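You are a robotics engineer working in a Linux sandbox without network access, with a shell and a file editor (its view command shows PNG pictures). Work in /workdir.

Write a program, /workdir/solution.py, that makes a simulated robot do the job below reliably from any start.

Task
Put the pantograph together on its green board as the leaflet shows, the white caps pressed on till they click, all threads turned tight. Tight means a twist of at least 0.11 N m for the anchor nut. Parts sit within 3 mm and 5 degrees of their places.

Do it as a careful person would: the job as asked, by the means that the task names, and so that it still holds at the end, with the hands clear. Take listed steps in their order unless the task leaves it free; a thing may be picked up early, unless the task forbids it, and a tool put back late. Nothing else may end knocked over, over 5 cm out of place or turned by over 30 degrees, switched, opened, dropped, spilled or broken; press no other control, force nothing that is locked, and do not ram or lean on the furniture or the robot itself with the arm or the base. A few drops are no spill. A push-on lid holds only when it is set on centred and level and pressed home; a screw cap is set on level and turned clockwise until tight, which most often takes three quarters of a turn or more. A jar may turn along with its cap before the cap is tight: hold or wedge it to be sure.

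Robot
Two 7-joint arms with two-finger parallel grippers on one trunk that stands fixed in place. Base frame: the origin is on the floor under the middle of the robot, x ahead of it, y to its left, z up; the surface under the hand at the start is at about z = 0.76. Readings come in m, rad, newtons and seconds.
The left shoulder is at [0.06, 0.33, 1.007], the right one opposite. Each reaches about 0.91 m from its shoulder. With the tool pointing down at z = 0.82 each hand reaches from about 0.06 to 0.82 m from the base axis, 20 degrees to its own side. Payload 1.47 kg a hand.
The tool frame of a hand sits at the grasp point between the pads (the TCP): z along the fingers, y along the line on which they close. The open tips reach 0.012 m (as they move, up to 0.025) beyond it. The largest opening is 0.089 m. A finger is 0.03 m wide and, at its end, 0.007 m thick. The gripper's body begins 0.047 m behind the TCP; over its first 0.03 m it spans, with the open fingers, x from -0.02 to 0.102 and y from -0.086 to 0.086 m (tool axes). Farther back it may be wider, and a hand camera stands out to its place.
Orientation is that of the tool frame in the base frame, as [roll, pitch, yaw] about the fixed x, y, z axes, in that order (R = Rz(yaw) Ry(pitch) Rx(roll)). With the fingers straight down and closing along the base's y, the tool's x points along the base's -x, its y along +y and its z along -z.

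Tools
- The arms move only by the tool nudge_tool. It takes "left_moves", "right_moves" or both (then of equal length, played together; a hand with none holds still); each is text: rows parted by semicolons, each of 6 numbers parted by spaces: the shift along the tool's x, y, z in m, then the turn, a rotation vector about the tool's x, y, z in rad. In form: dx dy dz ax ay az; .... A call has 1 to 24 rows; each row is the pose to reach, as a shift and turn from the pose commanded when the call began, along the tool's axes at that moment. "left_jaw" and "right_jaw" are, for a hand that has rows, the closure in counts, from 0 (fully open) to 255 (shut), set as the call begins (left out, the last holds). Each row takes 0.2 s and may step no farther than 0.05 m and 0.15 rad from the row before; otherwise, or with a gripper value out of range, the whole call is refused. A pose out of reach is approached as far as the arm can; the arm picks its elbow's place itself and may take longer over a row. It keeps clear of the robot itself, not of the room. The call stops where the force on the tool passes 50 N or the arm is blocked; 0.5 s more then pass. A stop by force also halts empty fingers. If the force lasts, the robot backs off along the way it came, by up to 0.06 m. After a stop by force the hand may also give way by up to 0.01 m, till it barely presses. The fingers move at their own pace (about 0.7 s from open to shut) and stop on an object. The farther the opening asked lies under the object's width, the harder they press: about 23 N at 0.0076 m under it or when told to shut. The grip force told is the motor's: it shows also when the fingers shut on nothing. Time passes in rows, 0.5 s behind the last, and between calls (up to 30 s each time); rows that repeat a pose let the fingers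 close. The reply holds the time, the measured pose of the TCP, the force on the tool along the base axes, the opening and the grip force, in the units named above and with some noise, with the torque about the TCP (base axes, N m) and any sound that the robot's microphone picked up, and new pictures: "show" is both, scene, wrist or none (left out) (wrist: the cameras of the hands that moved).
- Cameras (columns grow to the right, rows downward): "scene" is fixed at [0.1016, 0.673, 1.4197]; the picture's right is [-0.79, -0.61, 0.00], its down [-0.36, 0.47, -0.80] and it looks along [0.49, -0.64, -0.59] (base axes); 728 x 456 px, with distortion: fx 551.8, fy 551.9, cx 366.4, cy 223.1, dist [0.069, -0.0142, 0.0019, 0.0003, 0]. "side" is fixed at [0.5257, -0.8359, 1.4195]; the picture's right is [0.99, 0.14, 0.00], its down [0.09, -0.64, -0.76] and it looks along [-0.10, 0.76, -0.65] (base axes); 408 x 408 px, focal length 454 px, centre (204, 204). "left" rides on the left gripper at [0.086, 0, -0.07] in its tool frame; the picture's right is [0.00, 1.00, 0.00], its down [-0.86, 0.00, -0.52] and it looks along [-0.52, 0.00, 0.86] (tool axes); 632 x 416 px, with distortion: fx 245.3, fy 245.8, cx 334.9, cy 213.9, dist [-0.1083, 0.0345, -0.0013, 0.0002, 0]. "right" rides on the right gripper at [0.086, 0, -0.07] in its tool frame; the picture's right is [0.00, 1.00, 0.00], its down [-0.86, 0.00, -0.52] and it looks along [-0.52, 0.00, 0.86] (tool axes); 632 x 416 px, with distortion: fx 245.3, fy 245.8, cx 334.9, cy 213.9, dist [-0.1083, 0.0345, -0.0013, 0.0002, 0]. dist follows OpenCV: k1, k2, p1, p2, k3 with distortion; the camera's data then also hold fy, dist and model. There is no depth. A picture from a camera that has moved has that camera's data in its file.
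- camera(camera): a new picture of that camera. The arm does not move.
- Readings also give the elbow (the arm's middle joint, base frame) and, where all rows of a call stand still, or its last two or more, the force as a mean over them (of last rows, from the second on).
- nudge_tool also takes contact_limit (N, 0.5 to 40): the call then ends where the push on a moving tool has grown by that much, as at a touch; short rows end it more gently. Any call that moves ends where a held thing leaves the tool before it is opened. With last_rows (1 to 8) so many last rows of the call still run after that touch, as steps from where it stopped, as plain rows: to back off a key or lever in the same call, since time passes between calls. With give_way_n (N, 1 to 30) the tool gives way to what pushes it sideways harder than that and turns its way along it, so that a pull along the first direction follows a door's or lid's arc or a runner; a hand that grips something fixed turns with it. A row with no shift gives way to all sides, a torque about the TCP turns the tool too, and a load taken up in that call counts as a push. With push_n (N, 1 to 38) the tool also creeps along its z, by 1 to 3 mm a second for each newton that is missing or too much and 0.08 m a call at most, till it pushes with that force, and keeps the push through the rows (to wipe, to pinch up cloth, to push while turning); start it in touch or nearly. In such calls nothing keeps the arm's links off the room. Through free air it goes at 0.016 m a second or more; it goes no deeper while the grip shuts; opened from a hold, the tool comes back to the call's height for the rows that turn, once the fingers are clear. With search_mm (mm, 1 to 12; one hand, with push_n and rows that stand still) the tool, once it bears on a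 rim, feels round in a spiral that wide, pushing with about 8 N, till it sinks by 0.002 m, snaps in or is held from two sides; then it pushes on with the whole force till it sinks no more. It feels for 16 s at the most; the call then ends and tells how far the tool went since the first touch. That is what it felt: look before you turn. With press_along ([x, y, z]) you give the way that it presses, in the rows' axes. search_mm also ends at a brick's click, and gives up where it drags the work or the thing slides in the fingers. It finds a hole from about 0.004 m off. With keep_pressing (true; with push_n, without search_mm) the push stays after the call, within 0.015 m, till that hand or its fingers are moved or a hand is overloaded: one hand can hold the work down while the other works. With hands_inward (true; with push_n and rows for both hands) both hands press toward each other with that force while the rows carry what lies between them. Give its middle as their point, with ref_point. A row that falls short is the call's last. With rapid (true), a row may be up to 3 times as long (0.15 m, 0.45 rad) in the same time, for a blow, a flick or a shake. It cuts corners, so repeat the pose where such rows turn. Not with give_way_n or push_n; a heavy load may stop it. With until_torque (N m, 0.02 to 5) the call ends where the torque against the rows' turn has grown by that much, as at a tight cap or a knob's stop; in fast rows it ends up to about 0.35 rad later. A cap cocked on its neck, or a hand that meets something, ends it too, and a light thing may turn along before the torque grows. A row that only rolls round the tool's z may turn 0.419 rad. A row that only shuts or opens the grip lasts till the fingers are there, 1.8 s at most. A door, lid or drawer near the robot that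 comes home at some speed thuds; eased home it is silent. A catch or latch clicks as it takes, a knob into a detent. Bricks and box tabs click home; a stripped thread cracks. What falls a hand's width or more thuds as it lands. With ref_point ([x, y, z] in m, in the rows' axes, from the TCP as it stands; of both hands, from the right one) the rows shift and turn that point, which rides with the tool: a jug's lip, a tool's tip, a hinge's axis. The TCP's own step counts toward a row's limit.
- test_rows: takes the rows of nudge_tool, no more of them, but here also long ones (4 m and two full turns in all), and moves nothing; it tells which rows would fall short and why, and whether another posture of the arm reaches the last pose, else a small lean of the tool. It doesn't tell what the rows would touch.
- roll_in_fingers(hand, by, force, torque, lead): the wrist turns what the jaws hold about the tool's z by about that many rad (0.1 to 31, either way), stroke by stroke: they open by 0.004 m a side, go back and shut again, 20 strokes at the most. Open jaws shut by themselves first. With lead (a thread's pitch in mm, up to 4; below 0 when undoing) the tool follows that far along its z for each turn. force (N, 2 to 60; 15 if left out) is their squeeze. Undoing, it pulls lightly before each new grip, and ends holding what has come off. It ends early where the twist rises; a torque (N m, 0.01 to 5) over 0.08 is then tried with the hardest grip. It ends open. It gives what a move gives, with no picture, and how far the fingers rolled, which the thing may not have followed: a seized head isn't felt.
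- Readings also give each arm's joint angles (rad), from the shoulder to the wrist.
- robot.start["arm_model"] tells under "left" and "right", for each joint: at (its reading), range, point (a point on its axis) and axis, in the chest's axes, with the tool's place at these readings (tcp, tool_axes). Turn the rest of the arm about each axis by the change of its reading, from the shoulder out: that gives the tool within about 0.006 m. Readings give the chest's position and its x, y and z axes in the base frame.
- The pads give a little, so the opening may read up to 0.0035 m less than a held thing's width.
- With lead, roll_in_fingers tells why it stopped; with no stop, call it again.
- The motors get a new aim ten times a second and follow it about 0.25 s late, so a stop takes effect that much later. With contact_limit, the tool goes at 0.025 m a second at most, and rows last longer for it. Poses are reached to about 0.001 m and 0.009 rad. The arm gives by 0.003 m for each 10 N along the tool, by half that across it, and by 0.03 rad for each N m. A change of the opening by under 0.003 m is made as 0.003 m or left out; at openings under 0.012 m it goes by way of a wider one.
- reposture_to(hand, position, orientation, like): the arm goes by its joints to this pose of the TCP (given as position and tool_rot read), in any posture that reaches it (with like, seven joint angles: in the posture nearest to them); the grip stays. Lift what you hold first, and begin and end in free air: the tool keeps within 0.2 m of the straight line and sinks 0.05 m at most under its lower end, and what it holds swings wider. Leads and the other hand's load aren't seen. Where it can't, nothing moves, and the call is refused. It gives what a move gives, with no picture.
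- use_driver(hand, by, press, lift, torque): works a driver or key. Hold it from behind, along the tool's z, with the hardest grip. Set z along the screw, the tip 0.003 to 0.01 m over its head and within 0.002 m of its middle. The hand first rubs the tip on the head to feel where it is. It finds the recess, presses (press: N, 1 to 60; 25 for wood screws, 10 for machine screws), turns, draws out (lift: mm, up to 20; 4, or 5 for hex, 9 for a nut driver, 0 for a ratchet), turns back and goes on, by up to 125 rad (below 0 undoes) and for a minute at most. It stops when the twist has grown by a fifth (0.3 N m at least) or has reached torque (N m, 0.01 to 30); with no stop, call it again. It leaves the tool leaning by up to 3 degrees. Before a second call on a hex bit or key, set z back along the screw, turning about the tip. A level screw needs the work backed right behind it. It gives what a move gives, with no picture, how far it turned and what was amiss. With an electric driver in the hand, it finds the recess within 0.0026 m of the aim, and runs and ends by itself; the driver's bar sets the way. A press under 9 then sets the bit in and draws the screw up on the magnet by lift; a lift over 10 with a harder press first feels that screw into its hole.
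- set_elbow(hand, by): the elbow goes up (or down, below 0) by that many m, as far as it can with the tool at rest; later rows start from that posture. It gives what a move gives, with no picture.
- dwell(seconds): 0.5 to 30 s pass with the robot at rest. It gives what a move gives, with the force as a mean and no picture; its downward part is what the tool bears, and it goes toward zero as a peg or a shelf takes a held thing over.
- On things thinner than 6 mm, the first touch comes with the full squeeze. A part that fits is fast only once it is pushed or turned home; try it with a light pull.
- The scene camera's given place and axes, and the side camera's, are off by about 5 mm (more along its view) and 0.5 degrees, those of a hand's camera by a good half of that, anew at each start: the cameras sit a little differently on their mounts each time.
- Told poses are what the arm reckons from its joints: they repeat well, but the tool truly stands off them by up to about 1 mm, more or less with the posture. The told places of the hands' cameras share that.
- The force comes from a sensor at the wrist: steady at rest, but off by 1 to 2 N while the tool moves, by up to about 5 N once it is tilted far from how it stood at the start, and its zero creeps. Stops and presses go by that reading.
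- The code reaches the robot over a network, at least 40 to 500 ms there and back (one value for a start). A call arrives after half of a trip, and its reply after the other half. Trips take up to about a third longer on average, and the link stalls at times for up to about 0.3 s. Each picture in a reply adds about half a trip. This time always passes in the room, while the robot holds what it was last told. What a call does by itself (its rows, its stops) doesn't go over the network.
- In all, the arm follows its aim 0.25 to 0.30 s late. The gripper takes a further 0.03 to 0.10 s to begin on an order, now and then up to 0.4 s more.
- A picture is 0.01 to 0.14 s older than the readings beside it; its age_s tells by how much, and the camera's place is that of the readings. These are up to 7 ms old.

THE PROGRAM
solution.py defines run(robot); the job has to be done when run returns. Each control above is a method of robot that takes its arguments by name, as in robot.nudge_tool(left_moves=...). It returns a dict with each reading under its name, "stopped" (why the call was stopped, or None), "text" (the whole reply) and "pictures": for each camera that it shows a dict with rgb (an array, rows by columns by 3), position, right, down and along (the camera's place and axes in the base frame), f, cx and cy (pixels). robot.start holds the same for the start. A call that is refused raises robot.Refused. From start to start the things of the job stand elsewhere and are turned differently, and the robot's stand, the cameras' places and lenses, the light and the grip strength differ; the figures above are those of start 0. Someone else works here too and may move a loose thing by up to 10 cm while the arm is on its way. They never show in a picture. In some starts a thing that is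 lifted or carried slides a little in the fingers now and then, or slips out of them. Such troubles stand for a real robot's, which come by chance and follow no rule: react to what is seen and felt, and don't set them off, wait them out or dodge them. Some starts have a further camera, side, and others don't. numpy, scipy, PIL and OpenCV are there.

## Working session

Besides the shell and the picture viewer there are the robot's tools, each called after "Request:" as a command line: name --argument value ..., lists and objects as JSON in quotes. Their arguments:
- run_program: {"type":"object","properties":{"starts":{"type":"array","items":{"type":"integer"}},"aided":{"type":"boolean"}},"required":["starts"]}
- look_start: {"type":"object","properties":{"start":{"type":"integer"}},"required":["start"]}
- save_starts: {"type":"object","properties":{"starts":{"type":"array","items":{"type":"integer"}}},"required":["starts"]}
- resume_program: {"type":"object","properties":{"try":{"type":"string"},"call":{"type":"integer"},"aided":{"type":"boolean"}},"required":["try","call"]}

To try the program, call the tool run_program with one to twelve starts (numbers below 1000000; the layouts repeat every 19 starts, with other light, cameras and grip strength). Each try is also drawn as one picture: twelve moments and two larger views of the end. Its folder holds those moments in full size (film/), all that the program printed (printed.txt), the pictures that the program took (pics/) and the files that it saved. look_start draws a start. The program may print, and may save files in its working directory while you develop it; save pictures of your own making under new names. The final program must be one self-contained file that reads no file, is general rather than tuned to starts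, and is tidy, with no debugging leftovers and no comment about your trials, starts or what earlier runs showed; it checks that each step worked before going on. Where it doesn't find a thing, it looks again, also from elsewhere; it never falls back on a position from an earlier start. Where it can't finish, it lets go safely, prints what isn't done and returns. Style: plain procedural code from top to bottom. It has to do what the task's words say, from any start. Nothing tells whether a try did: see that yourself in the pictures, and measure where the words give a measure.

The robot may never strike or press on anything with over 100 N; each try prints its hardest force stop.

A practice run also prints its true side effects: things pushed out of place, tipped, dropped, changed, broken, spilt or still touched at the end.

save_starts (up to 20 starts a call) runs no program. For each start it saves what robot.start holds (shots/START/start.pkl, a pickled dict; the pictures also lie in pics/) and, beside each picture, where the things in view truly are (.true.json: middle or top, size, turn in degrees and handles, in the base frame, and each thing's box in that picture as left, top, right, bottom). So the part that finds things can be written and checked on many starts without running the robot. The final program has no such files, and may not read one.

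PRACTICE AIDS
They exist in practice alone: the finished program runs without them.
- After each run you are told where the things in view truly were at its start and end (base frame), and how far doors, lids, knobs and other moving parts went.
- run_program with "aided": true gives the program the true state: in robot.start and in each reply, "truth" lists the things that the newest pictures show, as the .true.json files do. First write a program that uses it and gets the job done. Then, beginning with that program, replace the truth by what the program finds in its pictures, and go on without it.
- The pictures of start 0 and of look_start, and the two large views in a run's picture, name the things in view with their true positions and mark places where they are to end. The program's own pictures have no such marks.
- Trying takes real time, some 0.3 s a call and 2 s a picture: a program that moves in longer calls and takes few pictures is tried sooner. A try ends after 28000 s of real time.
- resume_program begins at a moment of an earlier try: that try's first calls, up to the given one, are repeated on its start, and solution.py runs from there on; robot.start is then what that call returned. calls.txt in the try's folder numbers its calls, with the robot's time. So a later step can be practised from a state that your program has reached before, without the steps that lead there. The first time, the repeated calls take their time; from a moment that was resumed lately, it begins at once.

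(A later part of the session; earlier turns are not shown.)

```bash
cd /workdir && ls -la . src && wc -l src/* && cat src/00_head.py src/10_arm.py
```

```text
.:
total 1712
drwxr-xr-x  8 agent agent    4096 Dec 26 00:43 .
drwxr-xr-x 22 root  root     4096 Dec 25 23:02 ..
-rw-r--r--  1 agent agent    1583 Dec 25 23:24 ba.py
-rw-r--r--  1 agent agent    3452 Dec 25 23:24 ba1.py
-rw-r--r--  1 agent agent    3130 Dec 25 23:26 ba2.py
-rw-r--r--  1 agent agent     939 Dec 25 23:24 ba_cam.pkl
-rw-r--r--  1 agent agent     939 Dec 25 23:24 ba_tool.pkl
-rw-r--r--  1 agent agent     232 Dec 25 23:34 build.py
-rw-r--r--  1 agent agent 1521398 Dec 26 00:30 col.pkl
-rw-r--r--  1 agent agent   40542 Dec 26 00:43 core.py
-rw-r--r--  1 agent agent    4679 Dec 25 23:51 dev.py
-rw-r--r--  1 agent agent    1477 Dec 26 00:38 ds.py
-rw-r--r--  1 agent agent    1778 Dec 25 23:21 geo.py
-rw-r--r--  1 agent agent    3238 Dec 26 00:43 hold.pkl
-rw-r--r--  1 agent agent    1168 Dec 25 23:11 kin.py
-rw-r--r--  1 agent agent     861 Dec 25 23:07 leaf.py
-rw-r--r--  1 agent agent    2063 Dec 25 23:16 lib0.py
-rw-r--r--  1 agent agent     739 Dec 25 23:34 off.py
-rw-r--r--  1 agent agent    5415 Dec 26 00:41 out.txt
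drwxr-xr-x  2 agent agent    4096 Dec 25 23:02 pics
-rw-r--r--  1 agent agent     304 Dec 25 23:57 pr.sh
drwxr-xr-x 40 agent agent    4096 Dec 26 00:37 runs
-rw-r--r--  1 agent agent     677 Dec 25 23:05 sheet.py
drwxr-xr-x 40 agent agent    4096 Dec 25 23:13 shots
-rw-r--r--  1 agent agent     705 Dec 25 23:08 show.py
-rw-r--r--  1 agent agent   44132 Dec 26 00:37 solution.py
drwxr-xr-x  2 agent agent    4096 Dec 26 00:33 src
drwxr-xr-x  3 agent agent    4096 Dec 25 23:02 start0
-rw-r--r--  1 agent agent    1280 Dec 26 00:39 t.py
-rw-r--r--  1 agent agent     959 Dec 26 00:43 t2.py
drwxr-xr-x  2 agent agent    4096 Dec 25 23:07 v
-rw-r--r--  1 agent agent    1699 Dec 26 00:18 vw.py
-rw-r--r--  1 agent agent    1648 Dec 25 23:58 x.py
-rw-r--r--  1 agent agent    1929 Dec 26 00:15 x2.py
-rw-r--r--  1 agent agent    2231 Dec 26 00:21 x3.py
-rw-r--r--  1 agent agent     658 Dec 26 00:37 x4.py

src:
total 60
drwxr-xr-x 2 agent agent 4096 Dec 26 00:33 .
drwxr-xr-x 8 agent agent 4096 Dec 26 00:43 ..
-rw-r--r-- 1 agent agent 3890 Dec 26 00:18 00_head.py
-rw-r--r-- 1 agent agent 6631 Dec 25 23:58 10_arm.py
-rw-r--r-- 1 agent agent 7132 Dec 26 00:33 20_camera.py
-rw-r--r-- 1 agent agent 2241 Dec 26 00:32 25_colour.py
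-rw-r--r-- 1 agent agent 5966 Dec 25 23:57 30_board.py
-rw-r--r-- 1 agent agent 2241 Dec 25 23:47 40_setup.py
-rw-r--r-- 1 agent agent 6595 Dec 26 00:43 50_parts.py
-rw-r--r-- 1 agent agent 5846 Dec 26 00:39 55_find.py
  116 src/00_head.py
  157 src/10_arm.py
  148 src/20_camera.py
   43 src/25_colour.py
  126 src/30_board.py
   47 src/40_setup.py
  112 src/50_parts.py
  117 src/55_find.py
  866 total
"""Put the pantograph together on its board, in the order of the leaflet.

Each hand first calibrates its camera on the board. Every part is then looked for,
stood upright if need be, carried to its place, fitted by sight and touch, and checked.
Lengths are in metres and angles in radians, in the robot's base frame.
"""
import cv2
import numpy as np
from scipy import ndimage
from scipy.spatial.transform import Rotation

MM = 0.001
UP = np.array([0.0, 0.0, 1.0])
HANDS = ("left", "right")
OTHER = {"left": "right", "right": "left"}

# The board, in its own frame: the origin in the middle of its top, x towards the lettering.
BOARD_HALF = np.array([110, 160]) * MM
BOARD_THICK = 12 * MM
MAT_THICK = 6 * MM
TABLE_Z = 0.76
SPOTS = {name: np.array([x, y, 0]) * MM for name, (x, y) in {
    "anchor": (-77, 130), "left": (3, 65), "top": (83, 0),
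    "right": (3, -65), "tracer": (-77, 0), "boss": (-77, -130)}.items()}
RECESSES = ("left", "top", "right", "tracer")
RECESS_RADIUS = 11.65 * MM
RECESS_DEPTH = 5 * MM
POST_RADIUS = 11.3 * MM
ANCHOR_HEIGHT = 9.5 * MM
BOSS_HEIGHT = 14.7 * MM

# The leaflet's steps in order: the part, the spots it goes on, and the height of its middle.
STEPS = {"foot left": ("foot", ["left"], 2), "foot top": ("foot", ["top"], 2),
         "foot right": ("foot", ["right"], 2), "foot tracer": ("tracer", ["tracer"], 2),
         "arm 1": ("long", ["anchor", "left", "top"], 11.5), "arm 2": ("short", ["tracer", "right"], 11.5),
         "arm 3": ("long", ["boss", "right", "top"], 16.7), "arm 4": ("short", ["tracer", "left"], 16.7),
         "cap left": ("cap", ["left"], 25.7), "cap top": ("cap", ["top"], 25.7),
         "cap right": ("cap", ["right"], 25.7), "cap tracer": ("cap", ["tracer"], 25.7),
         "nut": ("nut", ["anchor"], 22.5), "holder": ("holder", ["boss"], 27.1), "ring": ("ring", ["boss"], 40.6)}

# The hand, in the tool frame.
CAMERA_AT = np.array([0.086, 0.0, -0.07])
FULL_OPENING = 0.0888

STATE = {}


class Setback(Exception):
    """A step did not go as planned; the text says how."""


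# ---------------------------------------------------------------- geometry

def unit(vectors):
    vectors = np.asarray(vectors, float)
    return vectors / (np.linalg.norm(vectors, axis=-1, keepdims=True) + 1e-12)


def length(vectors):
    return np.linalg.norm(vectors, axis=-1)


def dot(a, b):
    return (a * b).sum(-1)


def turn(vector):
    return cv2.Rodrigues(np.asarray(vector, float))[0]


def turn_of(matrix):
    return Rotation.from_matrix(matrix).as_rotvec()


def nearest_turn(matrix):
    u, _, vt = np.linalg.svd(matrix)
    return u @ vt


def swing(a, b):
    """The shortest rotation vector that takes the direction a to b."""
    axis = np.cross(a, b)
    return unit(axis) * np.arctan2(length(axis), a @ b)


def flat(angle):
    return np.stack([np.cos(angle), np.sin(angle), np.zeros_like(angle, float)], -1)


def bearing(vector):
    return np.arctan2(vector[1], vector[0])


def wrap(angle):
    return (angle + np.pi) % (2 * np.pi) - np.pi


def tool_axes(heading, lean=0.0):
    """Fingers down, camera side towards the heading; a lean swings the fingers that way."""
    return turn(UP * heading) @ turn([0, -lean, 0]) @ np.diag([1.0, -1.0, -1.0])


def box_corners(box):
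    return np.array([[x, y, z] for x in box[0] for y in box[1] for z in box[2]])


def robust_step(rows, wanted, weights, prior_rows, prior_wanted, scale):
    """Reweighted least squares; also returns which equations are met, and the normal matrix."""
    step = np.zeros(rows.shape[1])
    for _ in range(4):
        trust = weights ** 2 / (1 + ((wanted - rows @ step) * weights / scale) ** 2)
        normal = (rows.T * trust) @ rows + prior_rows.T @ prior_rows
        step = np.linalg.solve(normal, (rows.T * trust) @ wanted + prior_rows.T @ prior_wanted)
    return step, np.abs(wanted - rows @ step) * weights < 2 * scale, normal


# ---------------------------------------------------------------- the arms

def read_arm(start, hand):
    model = start["arm_model"][hand]
    chest = np.array(start["chest position"], float)
    axes = np.array(start["chest axes"], float)
    return {"at": np.array(model["at"]), "range": np.array(model["range"]),
            "points": np.array(model["point"]) @ axes + chest,
            "axes": unit(np.array(model["axis"]) @ axes),
            "tcp": np.array(model["tcp"]) @ axes + chest,
            "tool": nearest_turn((np.array(model["tool_axes"]) @ axes).T)}


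def forward(hand, joints):
    """The tool's pose, and a point and the axis of each joint."""
    arm = STATE["arm"][hand]
    rotation, shift, points, axes = np.eye(3), np.zeros(3), [], []
    for point, axis, angle in zip(arm["points"], arm["axes"], joints - arm["at"]):
        points.append(rotation @ point + shift)
        axes.append(rotation @ axis)
        step = turn(axes[-1] * angle)
        rotation, shift = step @ rotation, step @ (shift - points[-1]) + points[-1]
    return rotation @ arm["tcp"] + shift, rotation @ arm["tool"], np.array(points), np.array(axes)


def inverse(hand, place, axes, joints):
    """Joint angles near the given ones for a pose, and by how much it is missed."""
    for _ in range(25):
        tcp, tool, points, spins = forward(hand, joints)
        miss = np.r_[place - tcp, 0.3 * cv2.Rodrigues(axes @ tool.T)[0].ravel()]
        if length(miss) < 2e-4:
            break
        jacobian = np.r_[np.cross(spins, tcp - points).T, 0.3 * spins.T]
        step = jacobian.T @ np.linalg.solve(jacobian @ jacobian.T + 2e-4 * np.eye(6), miss)
        joints = joints + step * min(1.0, 0.5 / np.abs(step).max())
    return joints, length(miss)


def shoulder(hand):
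    return STATE["arm"][hand]["points"][0]


def outward(hand, place):
    return bearing(place - shoulder(hand))


def posture(hand, place, axes):
    """The elbow-up joint angles for a pose, or None if the arm is not comfortable there."""
    arm = STATE["arm"][hand]
    heading = outward(hand, place - 0.25 * axes[:, 2])
    side = arm["axes"][0][2]
    seed = np.array([side * heading, 0.4, 0, 1.6, 0, 1.1, -side * wrap(bearing(axes[:, 0]) - heading)])
    joints, miss = inverse(hand, place, axes, seed)
    joints[6] = wrap(joints[6])
    inside = np.all((joints > arm["range"][:, 0] + 0.25) & (joints < arm["range"][:, 1] - 0.25))
    return joints if miss < MM and inside and joints[3] > 0.62 and joints[5] > 0.2 else None


def reading(hand, name):
    return np.array(STATE["reply"][f"{hand}_{name}"], float)


def tool_pose(hand):
    return reading(hand, "position"), Rotation.from_euler("xyz", reading(hand, "tool_rot")).as_matrix()


def opening(hand):
    return float(reading(hand, "grip_width"))


def jaw_counts(width):
    widths = [0.0, 0.0076, 0.016, 0.0229, 0.0328, 0.0441, 0.0668, FULL_OPENING]
    return int(round(np.interp(width, widths, [255, 230, 210, 190, 160, 128, 64, 0])))


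def tip_reach(width):
    """How far the fingertips stand beyond the TCP; they move on an arc."""
    return np.sqrt(0.055 ** 2 - (0.03547 - (FULL_OPENING - width) / 2) ** 2) - 0.03004


def forget_aim(hand, count=1):
    STATE["aim"][hand] = (*tool_pose(hand), count)


def send(hand, poses, width=None, **options):
    """One call through a list of poses. The commanded pose, which the rows start from,
    is not told, so it is kept as a running mean of where the tool lands when it is free."""
    start, frame, count = STATE["aim"][hand]
    rows = [np.r_[(place - start) @ frame, turn_of(frame.T @ axes)] for place, axes in poses]
    options[f"{hand}_moves"] = "; ".join(" ".join(f"{v:.5f}" for v in row) for row in rows)
    if width is not None:
        options[f"{hand}_jaw"] = jaw_counts(width)
    reply = STATE["reply"] = STATE["robot"].nudge_tool(**options)
    (place, axes), (landed, landed_axes) = poses[-1], tool_pose(hand)
    off, twist = landed - place, turn_of(landed_axes @ axes.T)
    free = length(reading(hand, "wrist_force") - STATE["tare"][hand]) < 2.5
    if "push_n" in options or count == 0:
        forget_aim(hand, int(free and length(rows[-1][:3]) > 0.02))
    elif reply["stopped"]:
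        forget_aim(hand)
    elif length(off) > 12 * MM or length(twist) > 0.08:
        forget_aim(hand)
        raise Setback(f"the {hand} hand fell short of a pose")
    else:
        moved, turned = free and length(rows[-1][:3]) > 3 * MM, free and length(rows[-1][3:]) > 0.03
        gain = 1 / (count + 1)
        STATE["aim"][hand] = (place + off * gain * moved, turn(twist * gain * turned) @ axes,
                              min(count + moved, 7))
    return reply


def path_to(hand, place, axes, step=0.04):
    """Poses on a straight line; the wrist rolls the way that keeps off its end stop."""
    start, frame, _ = STATE["aim"][hand]
    tip = swing(frame[:, 2], axes[:, 2])
    roll = turn_of((turn(tip) @ frame).T @ axes)[2]

    def between(share):
        return start + (place - start) * share, turn(tip * share) @ frame @ turn(UP * roll * share)

    if length(place - start) > 0.03 or abs(roll) > 0.2:
        joints = reading(hand, "joint angles")
        for share in np.linspace(0.2, 1, 5):
            joints = inverse(hand, *between(share), joints)[0]
        _, tool, _, spins = forward(hand, joints)
        roll += (wrap(joints[6]) - joints[6]) * np.sign(spins[6] @ tool[:, 2])
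    count = int(max(length(place - start) / step, np.hypot(length(tip), roll) / 0.14)) + 1
    return [between((k + 1) / count) for k in range(count)]


def move(hand, place, axes=None, width=None, settle=0, step=0.04, **options):
    """A straight move that must not meet anything, unless it is given a contact limit."""
    axes = STATE["aim"][hand][1] if axes is None else axes
    poses = path_to(hand, np.asarray(place, float), axes, step)
    poses += poses[-1:] * settle
    while True:
        batch, poses = poses[:20], poses[20:]
        reply = send(hand, batch, width, **{k: v for k, v in options.items() if k != "show" or not poses})
        if reply["stopped"] and "contact_limit" not in options:
            raise Setback(f"the {hand} hand was stopped: {reply['stopped']}")
        if reply["stopped"] or not poses:
            return reply


def hold_still(hand, rows=2, width=None, **options):
    return send(hand, [STATE["aim"][hand][:2]] * rows, width, **options)


def tare(hand):
    """Take the force of a hand at rest in free air as its zero."""
    STATE["tare"][hand] = reading(hand, "wrist_force")


def push_felt(hand):
    return (reading(hand, "wrist_force") - STATE["tare"][hand])[2]
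```

```bash
cd /workdir && cat src/20_camera.py src/25_colour.py src/30_board.py src/40_setup.py
```

```text
# ---------------------------------------------------------------- pictures

def finger_boxes(width):
    """Boxes round the fingers and their links, in the tool frame."""
    half, tip = width / 2, tip_reach(width)
    right = [((-0.015, 0.015), (half, half + 0.007), (tip - 0.04, tip)),
             ((-0.009, 0.009), (half, half + 0.012), (tip - 0.04, tip - 0.004)),
             ((-0.017, 0.017), (half - 0.002, half + 0.022), (tip - 0.065, tip - 0.033)),
             ((-0.017, 0.017), (0.012, half * 0.6 + 0.06), (-0.08, tip - 0.05))]
    return right + [(x, (-y[1], -y[0]), z) for x, y, z in right]


def make_view(picture, hand=None, width=FULL_OPENING):
    """A picture with its camera; for a hand's camera also the tool's pose and the fingers' mask."""
    rgb = picture["rgb"].astype(np.float32)
    view = {"hand": hand, "rgb": cv2.GaussianBlur(rgb, (0, 0), 0.7),
            "focal": np.array([picture["f"], picture.get("fy", picture["f"])]),
            "centre": np.array([picture["cx"], picture["cy"]]),
            "dist": np.array(picture.get("dist", np.zeros(5)), float),
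            "told": (np.array(picture["position"], float),
                     nearest_turn(np.array([picture[k] for k in ("right", "down", "along")], float))),
            "width": width}
    view["place"], view["axes"] = view["told"]
    view["clear"] = np.ones(rgb.shape[:2], np.uint8)
    if hand:
        camera_at, camera_axes = STATE["camera"][hand]
        view["tool_axes"] = view["axes"].T @ camera_axes
        view["tool"] = view["place"] - view["tool_axes"] @ camera_at
        apply_mount(view)
    return view


def apply_mount(view):
    """Correct a hand's camera by the measured error of its mount."""
    mount, (place, axes) = STATE["mount"][view["hand"]], view["told"]
    view["place"], view["axes"] = place + mount[:3] @ axes, turn(-mount[3:]) @ axes
    view["clear"] = np.ones_like(view["clear"])
    for box in finger_boxes(view["width"]) + [((-0.03, 0.037), (-0.06, 0.06), (-0.075, -0.047))]:
        corners = box_corners(box)
        edges = np.linspace(corners[:, None], corners[None], 5).reshape(-1, 3)
        pixels, ahead = project(view, view["tool"] + edges @ view["tool_axes"].T)
        cv2.fillConvexPoly(view["clear"], cv2.convexHull(pixels[ahead].round().astype(np.int32)), 0)
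    view["clear"] = cv2.erode(view["clear"], np.ones((3, 3), np.uint8))


def project(view, points):
    """Pixels of points, and which of the points lie in the lens's field."""
    local = (points - view["place"]) @ view["axes"].T
    depth = np.maximum(local[..., 2], 1e-3)
    x, y = np.clip(local[..., 0] / depth, -3, 3), np.clip(local[..., 1] / depth, -3, 3)
    k1, k2, p1, p2, k3 = view["dist"]
    r2 = x * x + y * y
    gain = 1 + r2 * (k1 + r2 * (k2 + r2 * k3))
    pixels = np.stack([x * gain + 2 * p1 * x * y + p2 * (r2 + 2 * x * x),
                       y * gain + 2 * p2 * x * y + p1 * (r2 + 2 * y * y)], -1)
    return pixels * view["focal"] + view["centre"], (local[..., 2] > 0.01) & (r2 < 4)


def sample(image, pixels, method=cv2.INTER_LINEAR):
    """The image's values at any array of pixels; zero outside."""
    count = pixels.size // 2
    grid = np.zeros((-(-max(count, 1) // 1024) * 1024, 2), np.float32)
    grid[:count] = pixels.reshape(-1, 2)
    values = cv2.remap(image, grid.reshape(-1, 1024, 2), None, method)
    return values.reshape(-1, *image.shape[2:])[:count].reshape(*pixels.shape[:-1], *image.shape[2:])


def seen_at(view, image, points):
    """The image's values at points of the room, and which points the camera has in sight."""
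    pixels, ahead = project(view, points)
    return sample(image, pixels), ahead & (sample(view["clear"], pixels, cv2.INTER_NEAREST) > 0)


def plane_grid(middle, half, z, cell):
    xs, ys = (np.arange(m - h, m + h, cell) for m, h in zip(middle[:2], np.broadcast_to(half, 2)))
    return np.stack([*np.meshgrid(xs, ys, indexing="ij"), np.full((len(xs), len(ys)), z)], -1)


def across_contour(view, points, tangents, outwards, reach):
    """Search lines across a contour, in half-pixel steps. Returns their pixels, the direction
    in the room that they follow, the size of a pixel there, and which lines are in sight."""
    normals = unit(np.cross(tangents, points - view["place"]))
    normals *= np.where(dot(normals, outwards) < 0, -1, 1)[..., None]
    pixels, ahead = project(view, points)
    step = project(view, points + normals * 0.1 * MM)[0] - pixels
    size = 0.1 * MM / (length(step) + 1e-9)
    lines = pixels[..., None, :] + unit(step)[..., None, :] * np.arange(-reach, reach + 0.1, 0.5)[:, None]
    middle = 2 * reach
    clear = sample(view["clear"], lines[..., [middle - 4, middle, middle + 4], :], cv2.INTER_NEAREST)
    return lines, normals, size, ahead & clear.all(-1)


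def peak(scores):
    """Where each row of scores is highest, in pixels from its middle, and how high."""
    index = scores[..., 1:-1].argmax(-1)[..., None] + 1
    before, top, after = (np.take_along_axis(scores, index + k, -1)[..., 0] for k in (-1, 0, 1))
    fine = np.clip(0.5 * (before - after) / np.minimum(before - 2 * top + after, -1e-6), -1, 1)
    return (index[..., 0] + fine - (scores.shape[-1] - 1) / 2) / 2, top


def find_edges(view, contour, reach):
    """Match a contour to the picture. Each of its points names the colour step it shows, from
    inside to outside. Returns points, normals, offsets along them, pixel sizes and which count."""
    points, tangents, outwards, colours = contour
    lines, normals, size, in_sight = across_contour(view, points, tangents, outwards, reach + 1)
    values = np.einsum("nkc,nc->nk", sample(view["rgb"], lines, cv2.INTER_CUBIC), colours)
    offset, strength = peak(values[:, 2:] - values[:, :-2])
    keep = in_sight & (size < 1.6 * MM)
    found = (strength > 3) & (np.abs(offset) < reach)
    return points[keep], normals[keep], (offset * size)[keep], size[keep], found[keep]


def circle_contour(centre, radius, colour, count=28):
    out = flat(np.linspace(0, 2 * np.pi, count, endpoint=False))
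    return centre + radius * out, np.cross(UP, out), out, np.tile(colour, (count, 1))


def line_contour(a, b, out, colour, count):
    points = np.linspace(a, b, count)
    return points, *(np.tile(v, (count, 1)) for v in (unit(b - a), out, colour))


def join(contours):
    return tuple(np.concatenate(column) for column in zip(*contours))


def only(contour, keep):
    return tuple(column[keep] for column in contour)


def placed(contour, origin, axes):
    points, tangents, outwards, colours = contour
    return origin + points @ axes.T, tangents @ axes.T, outwards @ axes.T, colours


def look(hand, place=None, axes=None, **options):
    """Move, come to rest, and take a picture with this hand's camera."""
    if place is None:
        reply = hold_still(hand, show="wrist", **options)
    else:
        reply = move(hand, place, axes, settle=3, show="wrist", **options)
    return make_view(reply["pictures"][hand], hand, opening(hand))


def room_views():
    return [make_view(STATE["robot"].camera(camera=name)["pictures"][name]) for name in STATE["room cameras"]]


# ---------------------------------------------------------------- colours

# Ranges of log(red / green), log(blue / green), log(blue / red) and log(green), each taken
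# against the colour of the board, so that the light and the camera's cast drop out.
ANY = (-9, 9)
PALETTE = {"mat": ((-0.15, 0.22), (0.12, 0.6), (0.04, 9), ANY),
           "board": ((-0.2, 0.15), (-0.25, 0.1), ANY, ANY),
           "grey": ((0.15, 0.48), (-0.08, 0.35), (-0.42, 0.03), ANY),
           "black": ((0.15, 0.48), (-0.08, 0.35), (-0.42, 0.03), (-9, 0.2)),
           "white": ((0.15, 0.48), (-0.08, 0.35), (-0.42, 0.05), (0.05, 9)),
           "red": ((0.62, 9), (-0.15, 0.4), ANY, ANY),
           "yellow": ((0.28, 0.68), (-9, -0.33), ANY, ANY),
           "lattice": ((0.72, 9), (-9, -0.3), ANY, ANY),
           "wood": ((0.42, 0.68), (-0.55, -0.1), ANY, ANY)}
COLOUR_OF = {"foot": "black", "tracer": "red", "cap": "white", "ring": "white", "nut": "yellow",
             "holder": "yellow", "long": "wood", "short": "wood"}


def colour_map(view, colour):
    """How well each pixel of a hand camera's view has that colour, from 0 to 1."""
    if colour not in view:
        red, green, blue = cv2.split(np.log(view["rgb"] + 6) - STATE["tint"][view["hand"]])
        inside = [np.minimum(value - low, high - value) * sharpness for value, (low, high), sharpness
                  in zip((red - green, blue - green, blue - red, green), PALETTE[colour], (14, 14, 14, 5))]
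        view[colour] = np.clip(np.min(inside, 0) + 0.5, 0, 1)
    return view[colour]


def colour_votes(views, colour, points):
    """The mean of a colour at points of the room, over the views that have them in sight."""
    total, count = 0.0, 0.3
    for view in views:
        value, in_sight = seen_at(view, colour_map(view, colour), points)
        total, count = total + value * in_sight, count + in_sight
    return (total / count).astype(np.float32)


def measure_tint(views):
    grid = board_point(plane_grid([0, 0], BOARD_HALF - 0.01, 0, 5 * MM))
    colours = [rgb[in_sight] for rgb, in_sight in (seen_at(view, view["rgb"], grid) for view in views)]
    STATE["tint"][views[0]["hand"]] = np.log(np.percentile(np.concatenate(colours), 60, axis=0) + 6).astype(np.float32)


# ---------------------------------------------------------------- the board

BRIGHTER = np.ones(3) / np.sqrt(3)
TO_CLOTH = np.array([0.0, 0.28, -1.0])


def greenness(rgb):
    logs = np.log(rgb + 8)
    return ((logs[..., 1] - logs[..., 0] > 0.17) & (logs[..., 1] - logs[..., 2] > 0.06)
            & (logs[..., 1] - logs[..., 2] < 0.55)).astype(np.float32)


def board_point(local):
    origin, axes = STATE["board"]
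    return origin + np.asarray(local) @ axes.T


def on_board(points):
    origin, axes = STATE["board"]
    return (np.asarray(points) - origin) @ axes


def local_seat(step):
    """The pose, in the board's frame, of the part that this step fits."""
    _, spots, height = STEPS[step]
    first, last = SPOTS[spots[0]], SPOTS[spots[-1]]
    return (first + last) / 2 + UP * height * MM, turn(UP * bearing(last - first))


def seat(step):
    origin, axes = local_seat(step)
    return board_point(origin), STATE["board"][1] @ axes


def board_contour(view):
    """The edges of the board, its posts, its empty recesses and its arms that face this camera."""
    eye, done, parts = on_board(view["place"]), STATE["done"], []
    for axis in (0, 1):
        for side in (-1, 1):
            out, along = np.eye(3)[axis] * side, np.eye(3)[1 - axis] * (BOARD_HALF[1 - axis] - 3 * MM)
            middle = out * BOARD_HALF[axis] - UP * BOARD_THICK * (eye @ out > BOARD_HALF[axis])
            parts.append(line_contour(middle - along, middle + along, out, TO_CLOTH, 50))
    if "arm 1" not in done:
        parts.append(circle_contour(SPOTS["anchor"] + UP * ANCHOR_HEIGHT, POST_RADIUS, [-0.8, -0.5, 0.2]))
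    if "arm 3" not in done:
        parts.append(circle_contour(SPOTS["boss"] + UP * BOSS_HEIGHT, POST_RADIUS, -BRIGHTER))
    for name in RECESSES:
        if f"foot {name}" not in done:
            rim = circle_contour(SPOTS[name], RECESS_RADIUS, BRIGHTER, 40)
            parts.append(only(rim, dot(unit(rim[0] - eye), rim[2]) > 0.12))
    for step in done:
        if STEPS[step][0] in ARM_HOLES:
            origin, axes = local_seat(step)
            edges = placed(arm_contour(STEPS[step][0], (eye - origin) @ axes), origin, axes)
            nearest = np.min([length((edges[0] - spot)[:, :2]) for spot in SPOTS.values()], 0)
            parts.append(only(edges, nearest > 13 * MM))
    return placed(join(parts), *STATE["board"])


def spot_board(views):
    """A rough pose of the board, from the green that the views show on its plane."""
    cell, top = 4 * MM, STATE["table"] + BOARD_THICK
    grid = plane_grid([0.58, 0.0], [0.42, 0.6], top, cell)
    total, count = 0.0, 0.3
    for view in views:
        green, in_sight = seen_at(view, greenness(view["rgb"]), grid)
        total, count = total + green * in_sight, count + in_sight
    evidence = ((total - 0.4 * (count - 0.3)) / count).astype(np.float32)
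    around = plane_grid([0, 0], 55.5 * cell, 0, cell) + [cell / 2, cell / 2, 0]
    best = (0.0, None, None)
    for yaw in np.arange(-np.pi / 2, np.pi / 2, 0.04):
        beyond = (np.abs(around @ turn(UP * yaw))[..., :2] - BOARD_HALF).max(-1)
        mask = np.where(beyond < 0, 1.0, -2.0 * (beyond < 0.02)).astype(np.float32)
        scores = cv2.filter2D(evidence, -1, mask / (beyond < 0).sum(), borderType=cv2.BORDER_CONSTANT)
        index = np.unravel_index(scores.argmax(), scores.shape)
        best = max(best, (scores[index], grid[index], yaw), key=lambda entry: entry[0])
    if best[0] < 0.15:
        return False
    STATE["board"] = best[1], turn(UP * best[2])
    return True


def orient_board(views):
    """Of the two ways round, take the one with the white boss and the brass post in place."""
    origin, axes = STATE["board"]
    disc = circle_contour(np.zeros(3), 7 * MM, BRIGHTER)[0]
    scores = []
    for way in (axes, axes @ turn(UP * np.pi)):
        green = [np.zeros(1)]
        for name, height in (("anchor", ANCHOR_HEIGHT), ("boss", BOSS_HEIGHT)):
            for view in views:
                rgb, in_sight = seen_at(view, view["rgb"], origin + (SPOTS[name] + UP * height + disc) @ way.T)
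                green.append(greenness(rgb)[in_sight] - 0.5)
        scores.append((np.concatenate(green).sum(), way))
    STATE["board"] = origin, min(scores, key=lambda entry: entry[0])[1]


def fit_board(views, reaches=(5, 3, 2), mount=False):
    """Refine the board's pose on its edges and, if asked, the mount of the views' camera too.
    Returns the share of edges found and how well the worst direction is pinned down."""
    hand = views[0]["hand"]
    loose = 1e-6 if not mount else 1.0
    spread = np.array([0.02, 0.02, 1e-6 if mount else 0.5 * MM, 0.0015, 0.0015, 0.1,
                       *[0.01 * loose] * 3, *[0.01 * loose] * 3])
    for reach in reaches:
        origin, axes = STATE["board"]
        rows, wanted, weights, expected = [], [], [], 0
        for view in views:
            points, normals, offsets, size, found = find_edges(view, board_contour(view), reach)
            own = -np.c_[normals @ view["axes"].T, np.cross(points - view["place"], normals) @ view["axes"].T]
            rows.append(np.c_[normals, np.cross(points - origin, normals), own * mount][found])
            wanted.append(offsets[found])
            weights.append(1 / (0.6 * size[found]))
            expected += len(found)
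        drift = np.r_[0, 0, origin[2] - STATE["table"] - BOARD_THICK, swing(UP, axes[:, 2])[:2], np.zeros(7)]
        step, met, normal = robust_step(np.concatenate(rows), np.concatenate(wanted), np.concatenate(weights),
                                        np.diag(1 / spread), -drift / spread, 0.35 * reach)
        STATE["board"] = origin + step[:3], turn(step[3:6]) @ axes
        if mount:
            STATE["mount"][hand] = STATE["mount"][hand] + step[6:]
            for view in views:
                apply_mount(view)
    doubt = np.sqrt(np.diag(np.linalg.inv(normal)))
    return met.sum() / max(expected, 60), max(doubt[0], doubt[1], 0.1 * doubt[5])


# ---------------------------------------------------------------- setting out

def begin(robot):
    start = robot.start
    tilt = np.arctan2(0.517, 0.856)
    camera_axes = np.array([[0, 1, 0], [-np.cos(tilt), 0, -np.sin(tilt)], [-np.sin(tilt), 0, np.cos(tilt)]])
    STATE.clear()
    STATE.update(robot=robot, reply=start, table=TABLE_Z, done=set(), aim={}, tare={}, arm={}, camera={}, mount={})
    STATE["room cameras"] = [name for name in start["pictures"] if name not in HANDS]
    for hand in HANDS:
        STATE["arm"][hand] = read_arm(start, hand)
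        STATE["camera"][hand] = CAMERA_AT, camera_axes
        STATE["mount"][hand] = np.zeros(6)
        forget_aim(hand)
        tare(hand)


def park(hand):
    place = np.array([0.32, 0.45 if hand == "left" else -0.45, 1.0])
    now = STATE["aim"][hand][0]
    if now[2] < 0.93:
        move(hand, [now[0], now[1], 0.95])
    move(hand, place, tool_axes(outward(hand, place)))


def camera_pose(hand, target, distance, axes):
    """Where the TCP has to be for the camera to look at a target from that far."""
    camera_at, camera_axes = STATE["camera"][hand]
    return target - axes @ (camera_at + camera_axes[2] * distance)


def calibrate(hand):
    """Measure how the camera sits on the hand, from views of the board all round."""
    origin = STATE["board"][0]
    heading = outward(hand, origin)
    near = origin - flat(heading) * max(0.04, length((origin - shoulder(hand))[:2]) - 0.6)
    views = []
    for roll, lean, ahead, aside, height in ((-2.2, 0.0, 0, 0.1, 0.15), (-1.5, 0.25, 0, -0.08, 0.11),
                                             (-0.7, 0.1, -0.03, 0.1, 0.13), (0.0, 0.45, -0.02, -0.1, 0.09),
                                             (0.0, 0.15, -0.02, 0, 0.2), (0.7, 0.3, -0.03, 0.08, 0.11),
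                                             (1.5, 0.0, 0, -0.1, 0.1), (2.2, 0.2, 0, 0.08, 0.14)):
        place = near + ahead * flat(heading) + aside * STATE["board"][1][:, 1] + UP * height
        views.append(look(hand, place, tool_axes(heading, lean) @ turn(UP * roll)))
    if not spot_board(views):
        raise Setback("the board is not in sight")
    orient_board(views)
    return fit_board(views, (12, 9, 6, 4, 3, 2, 2), mount=True), views
```

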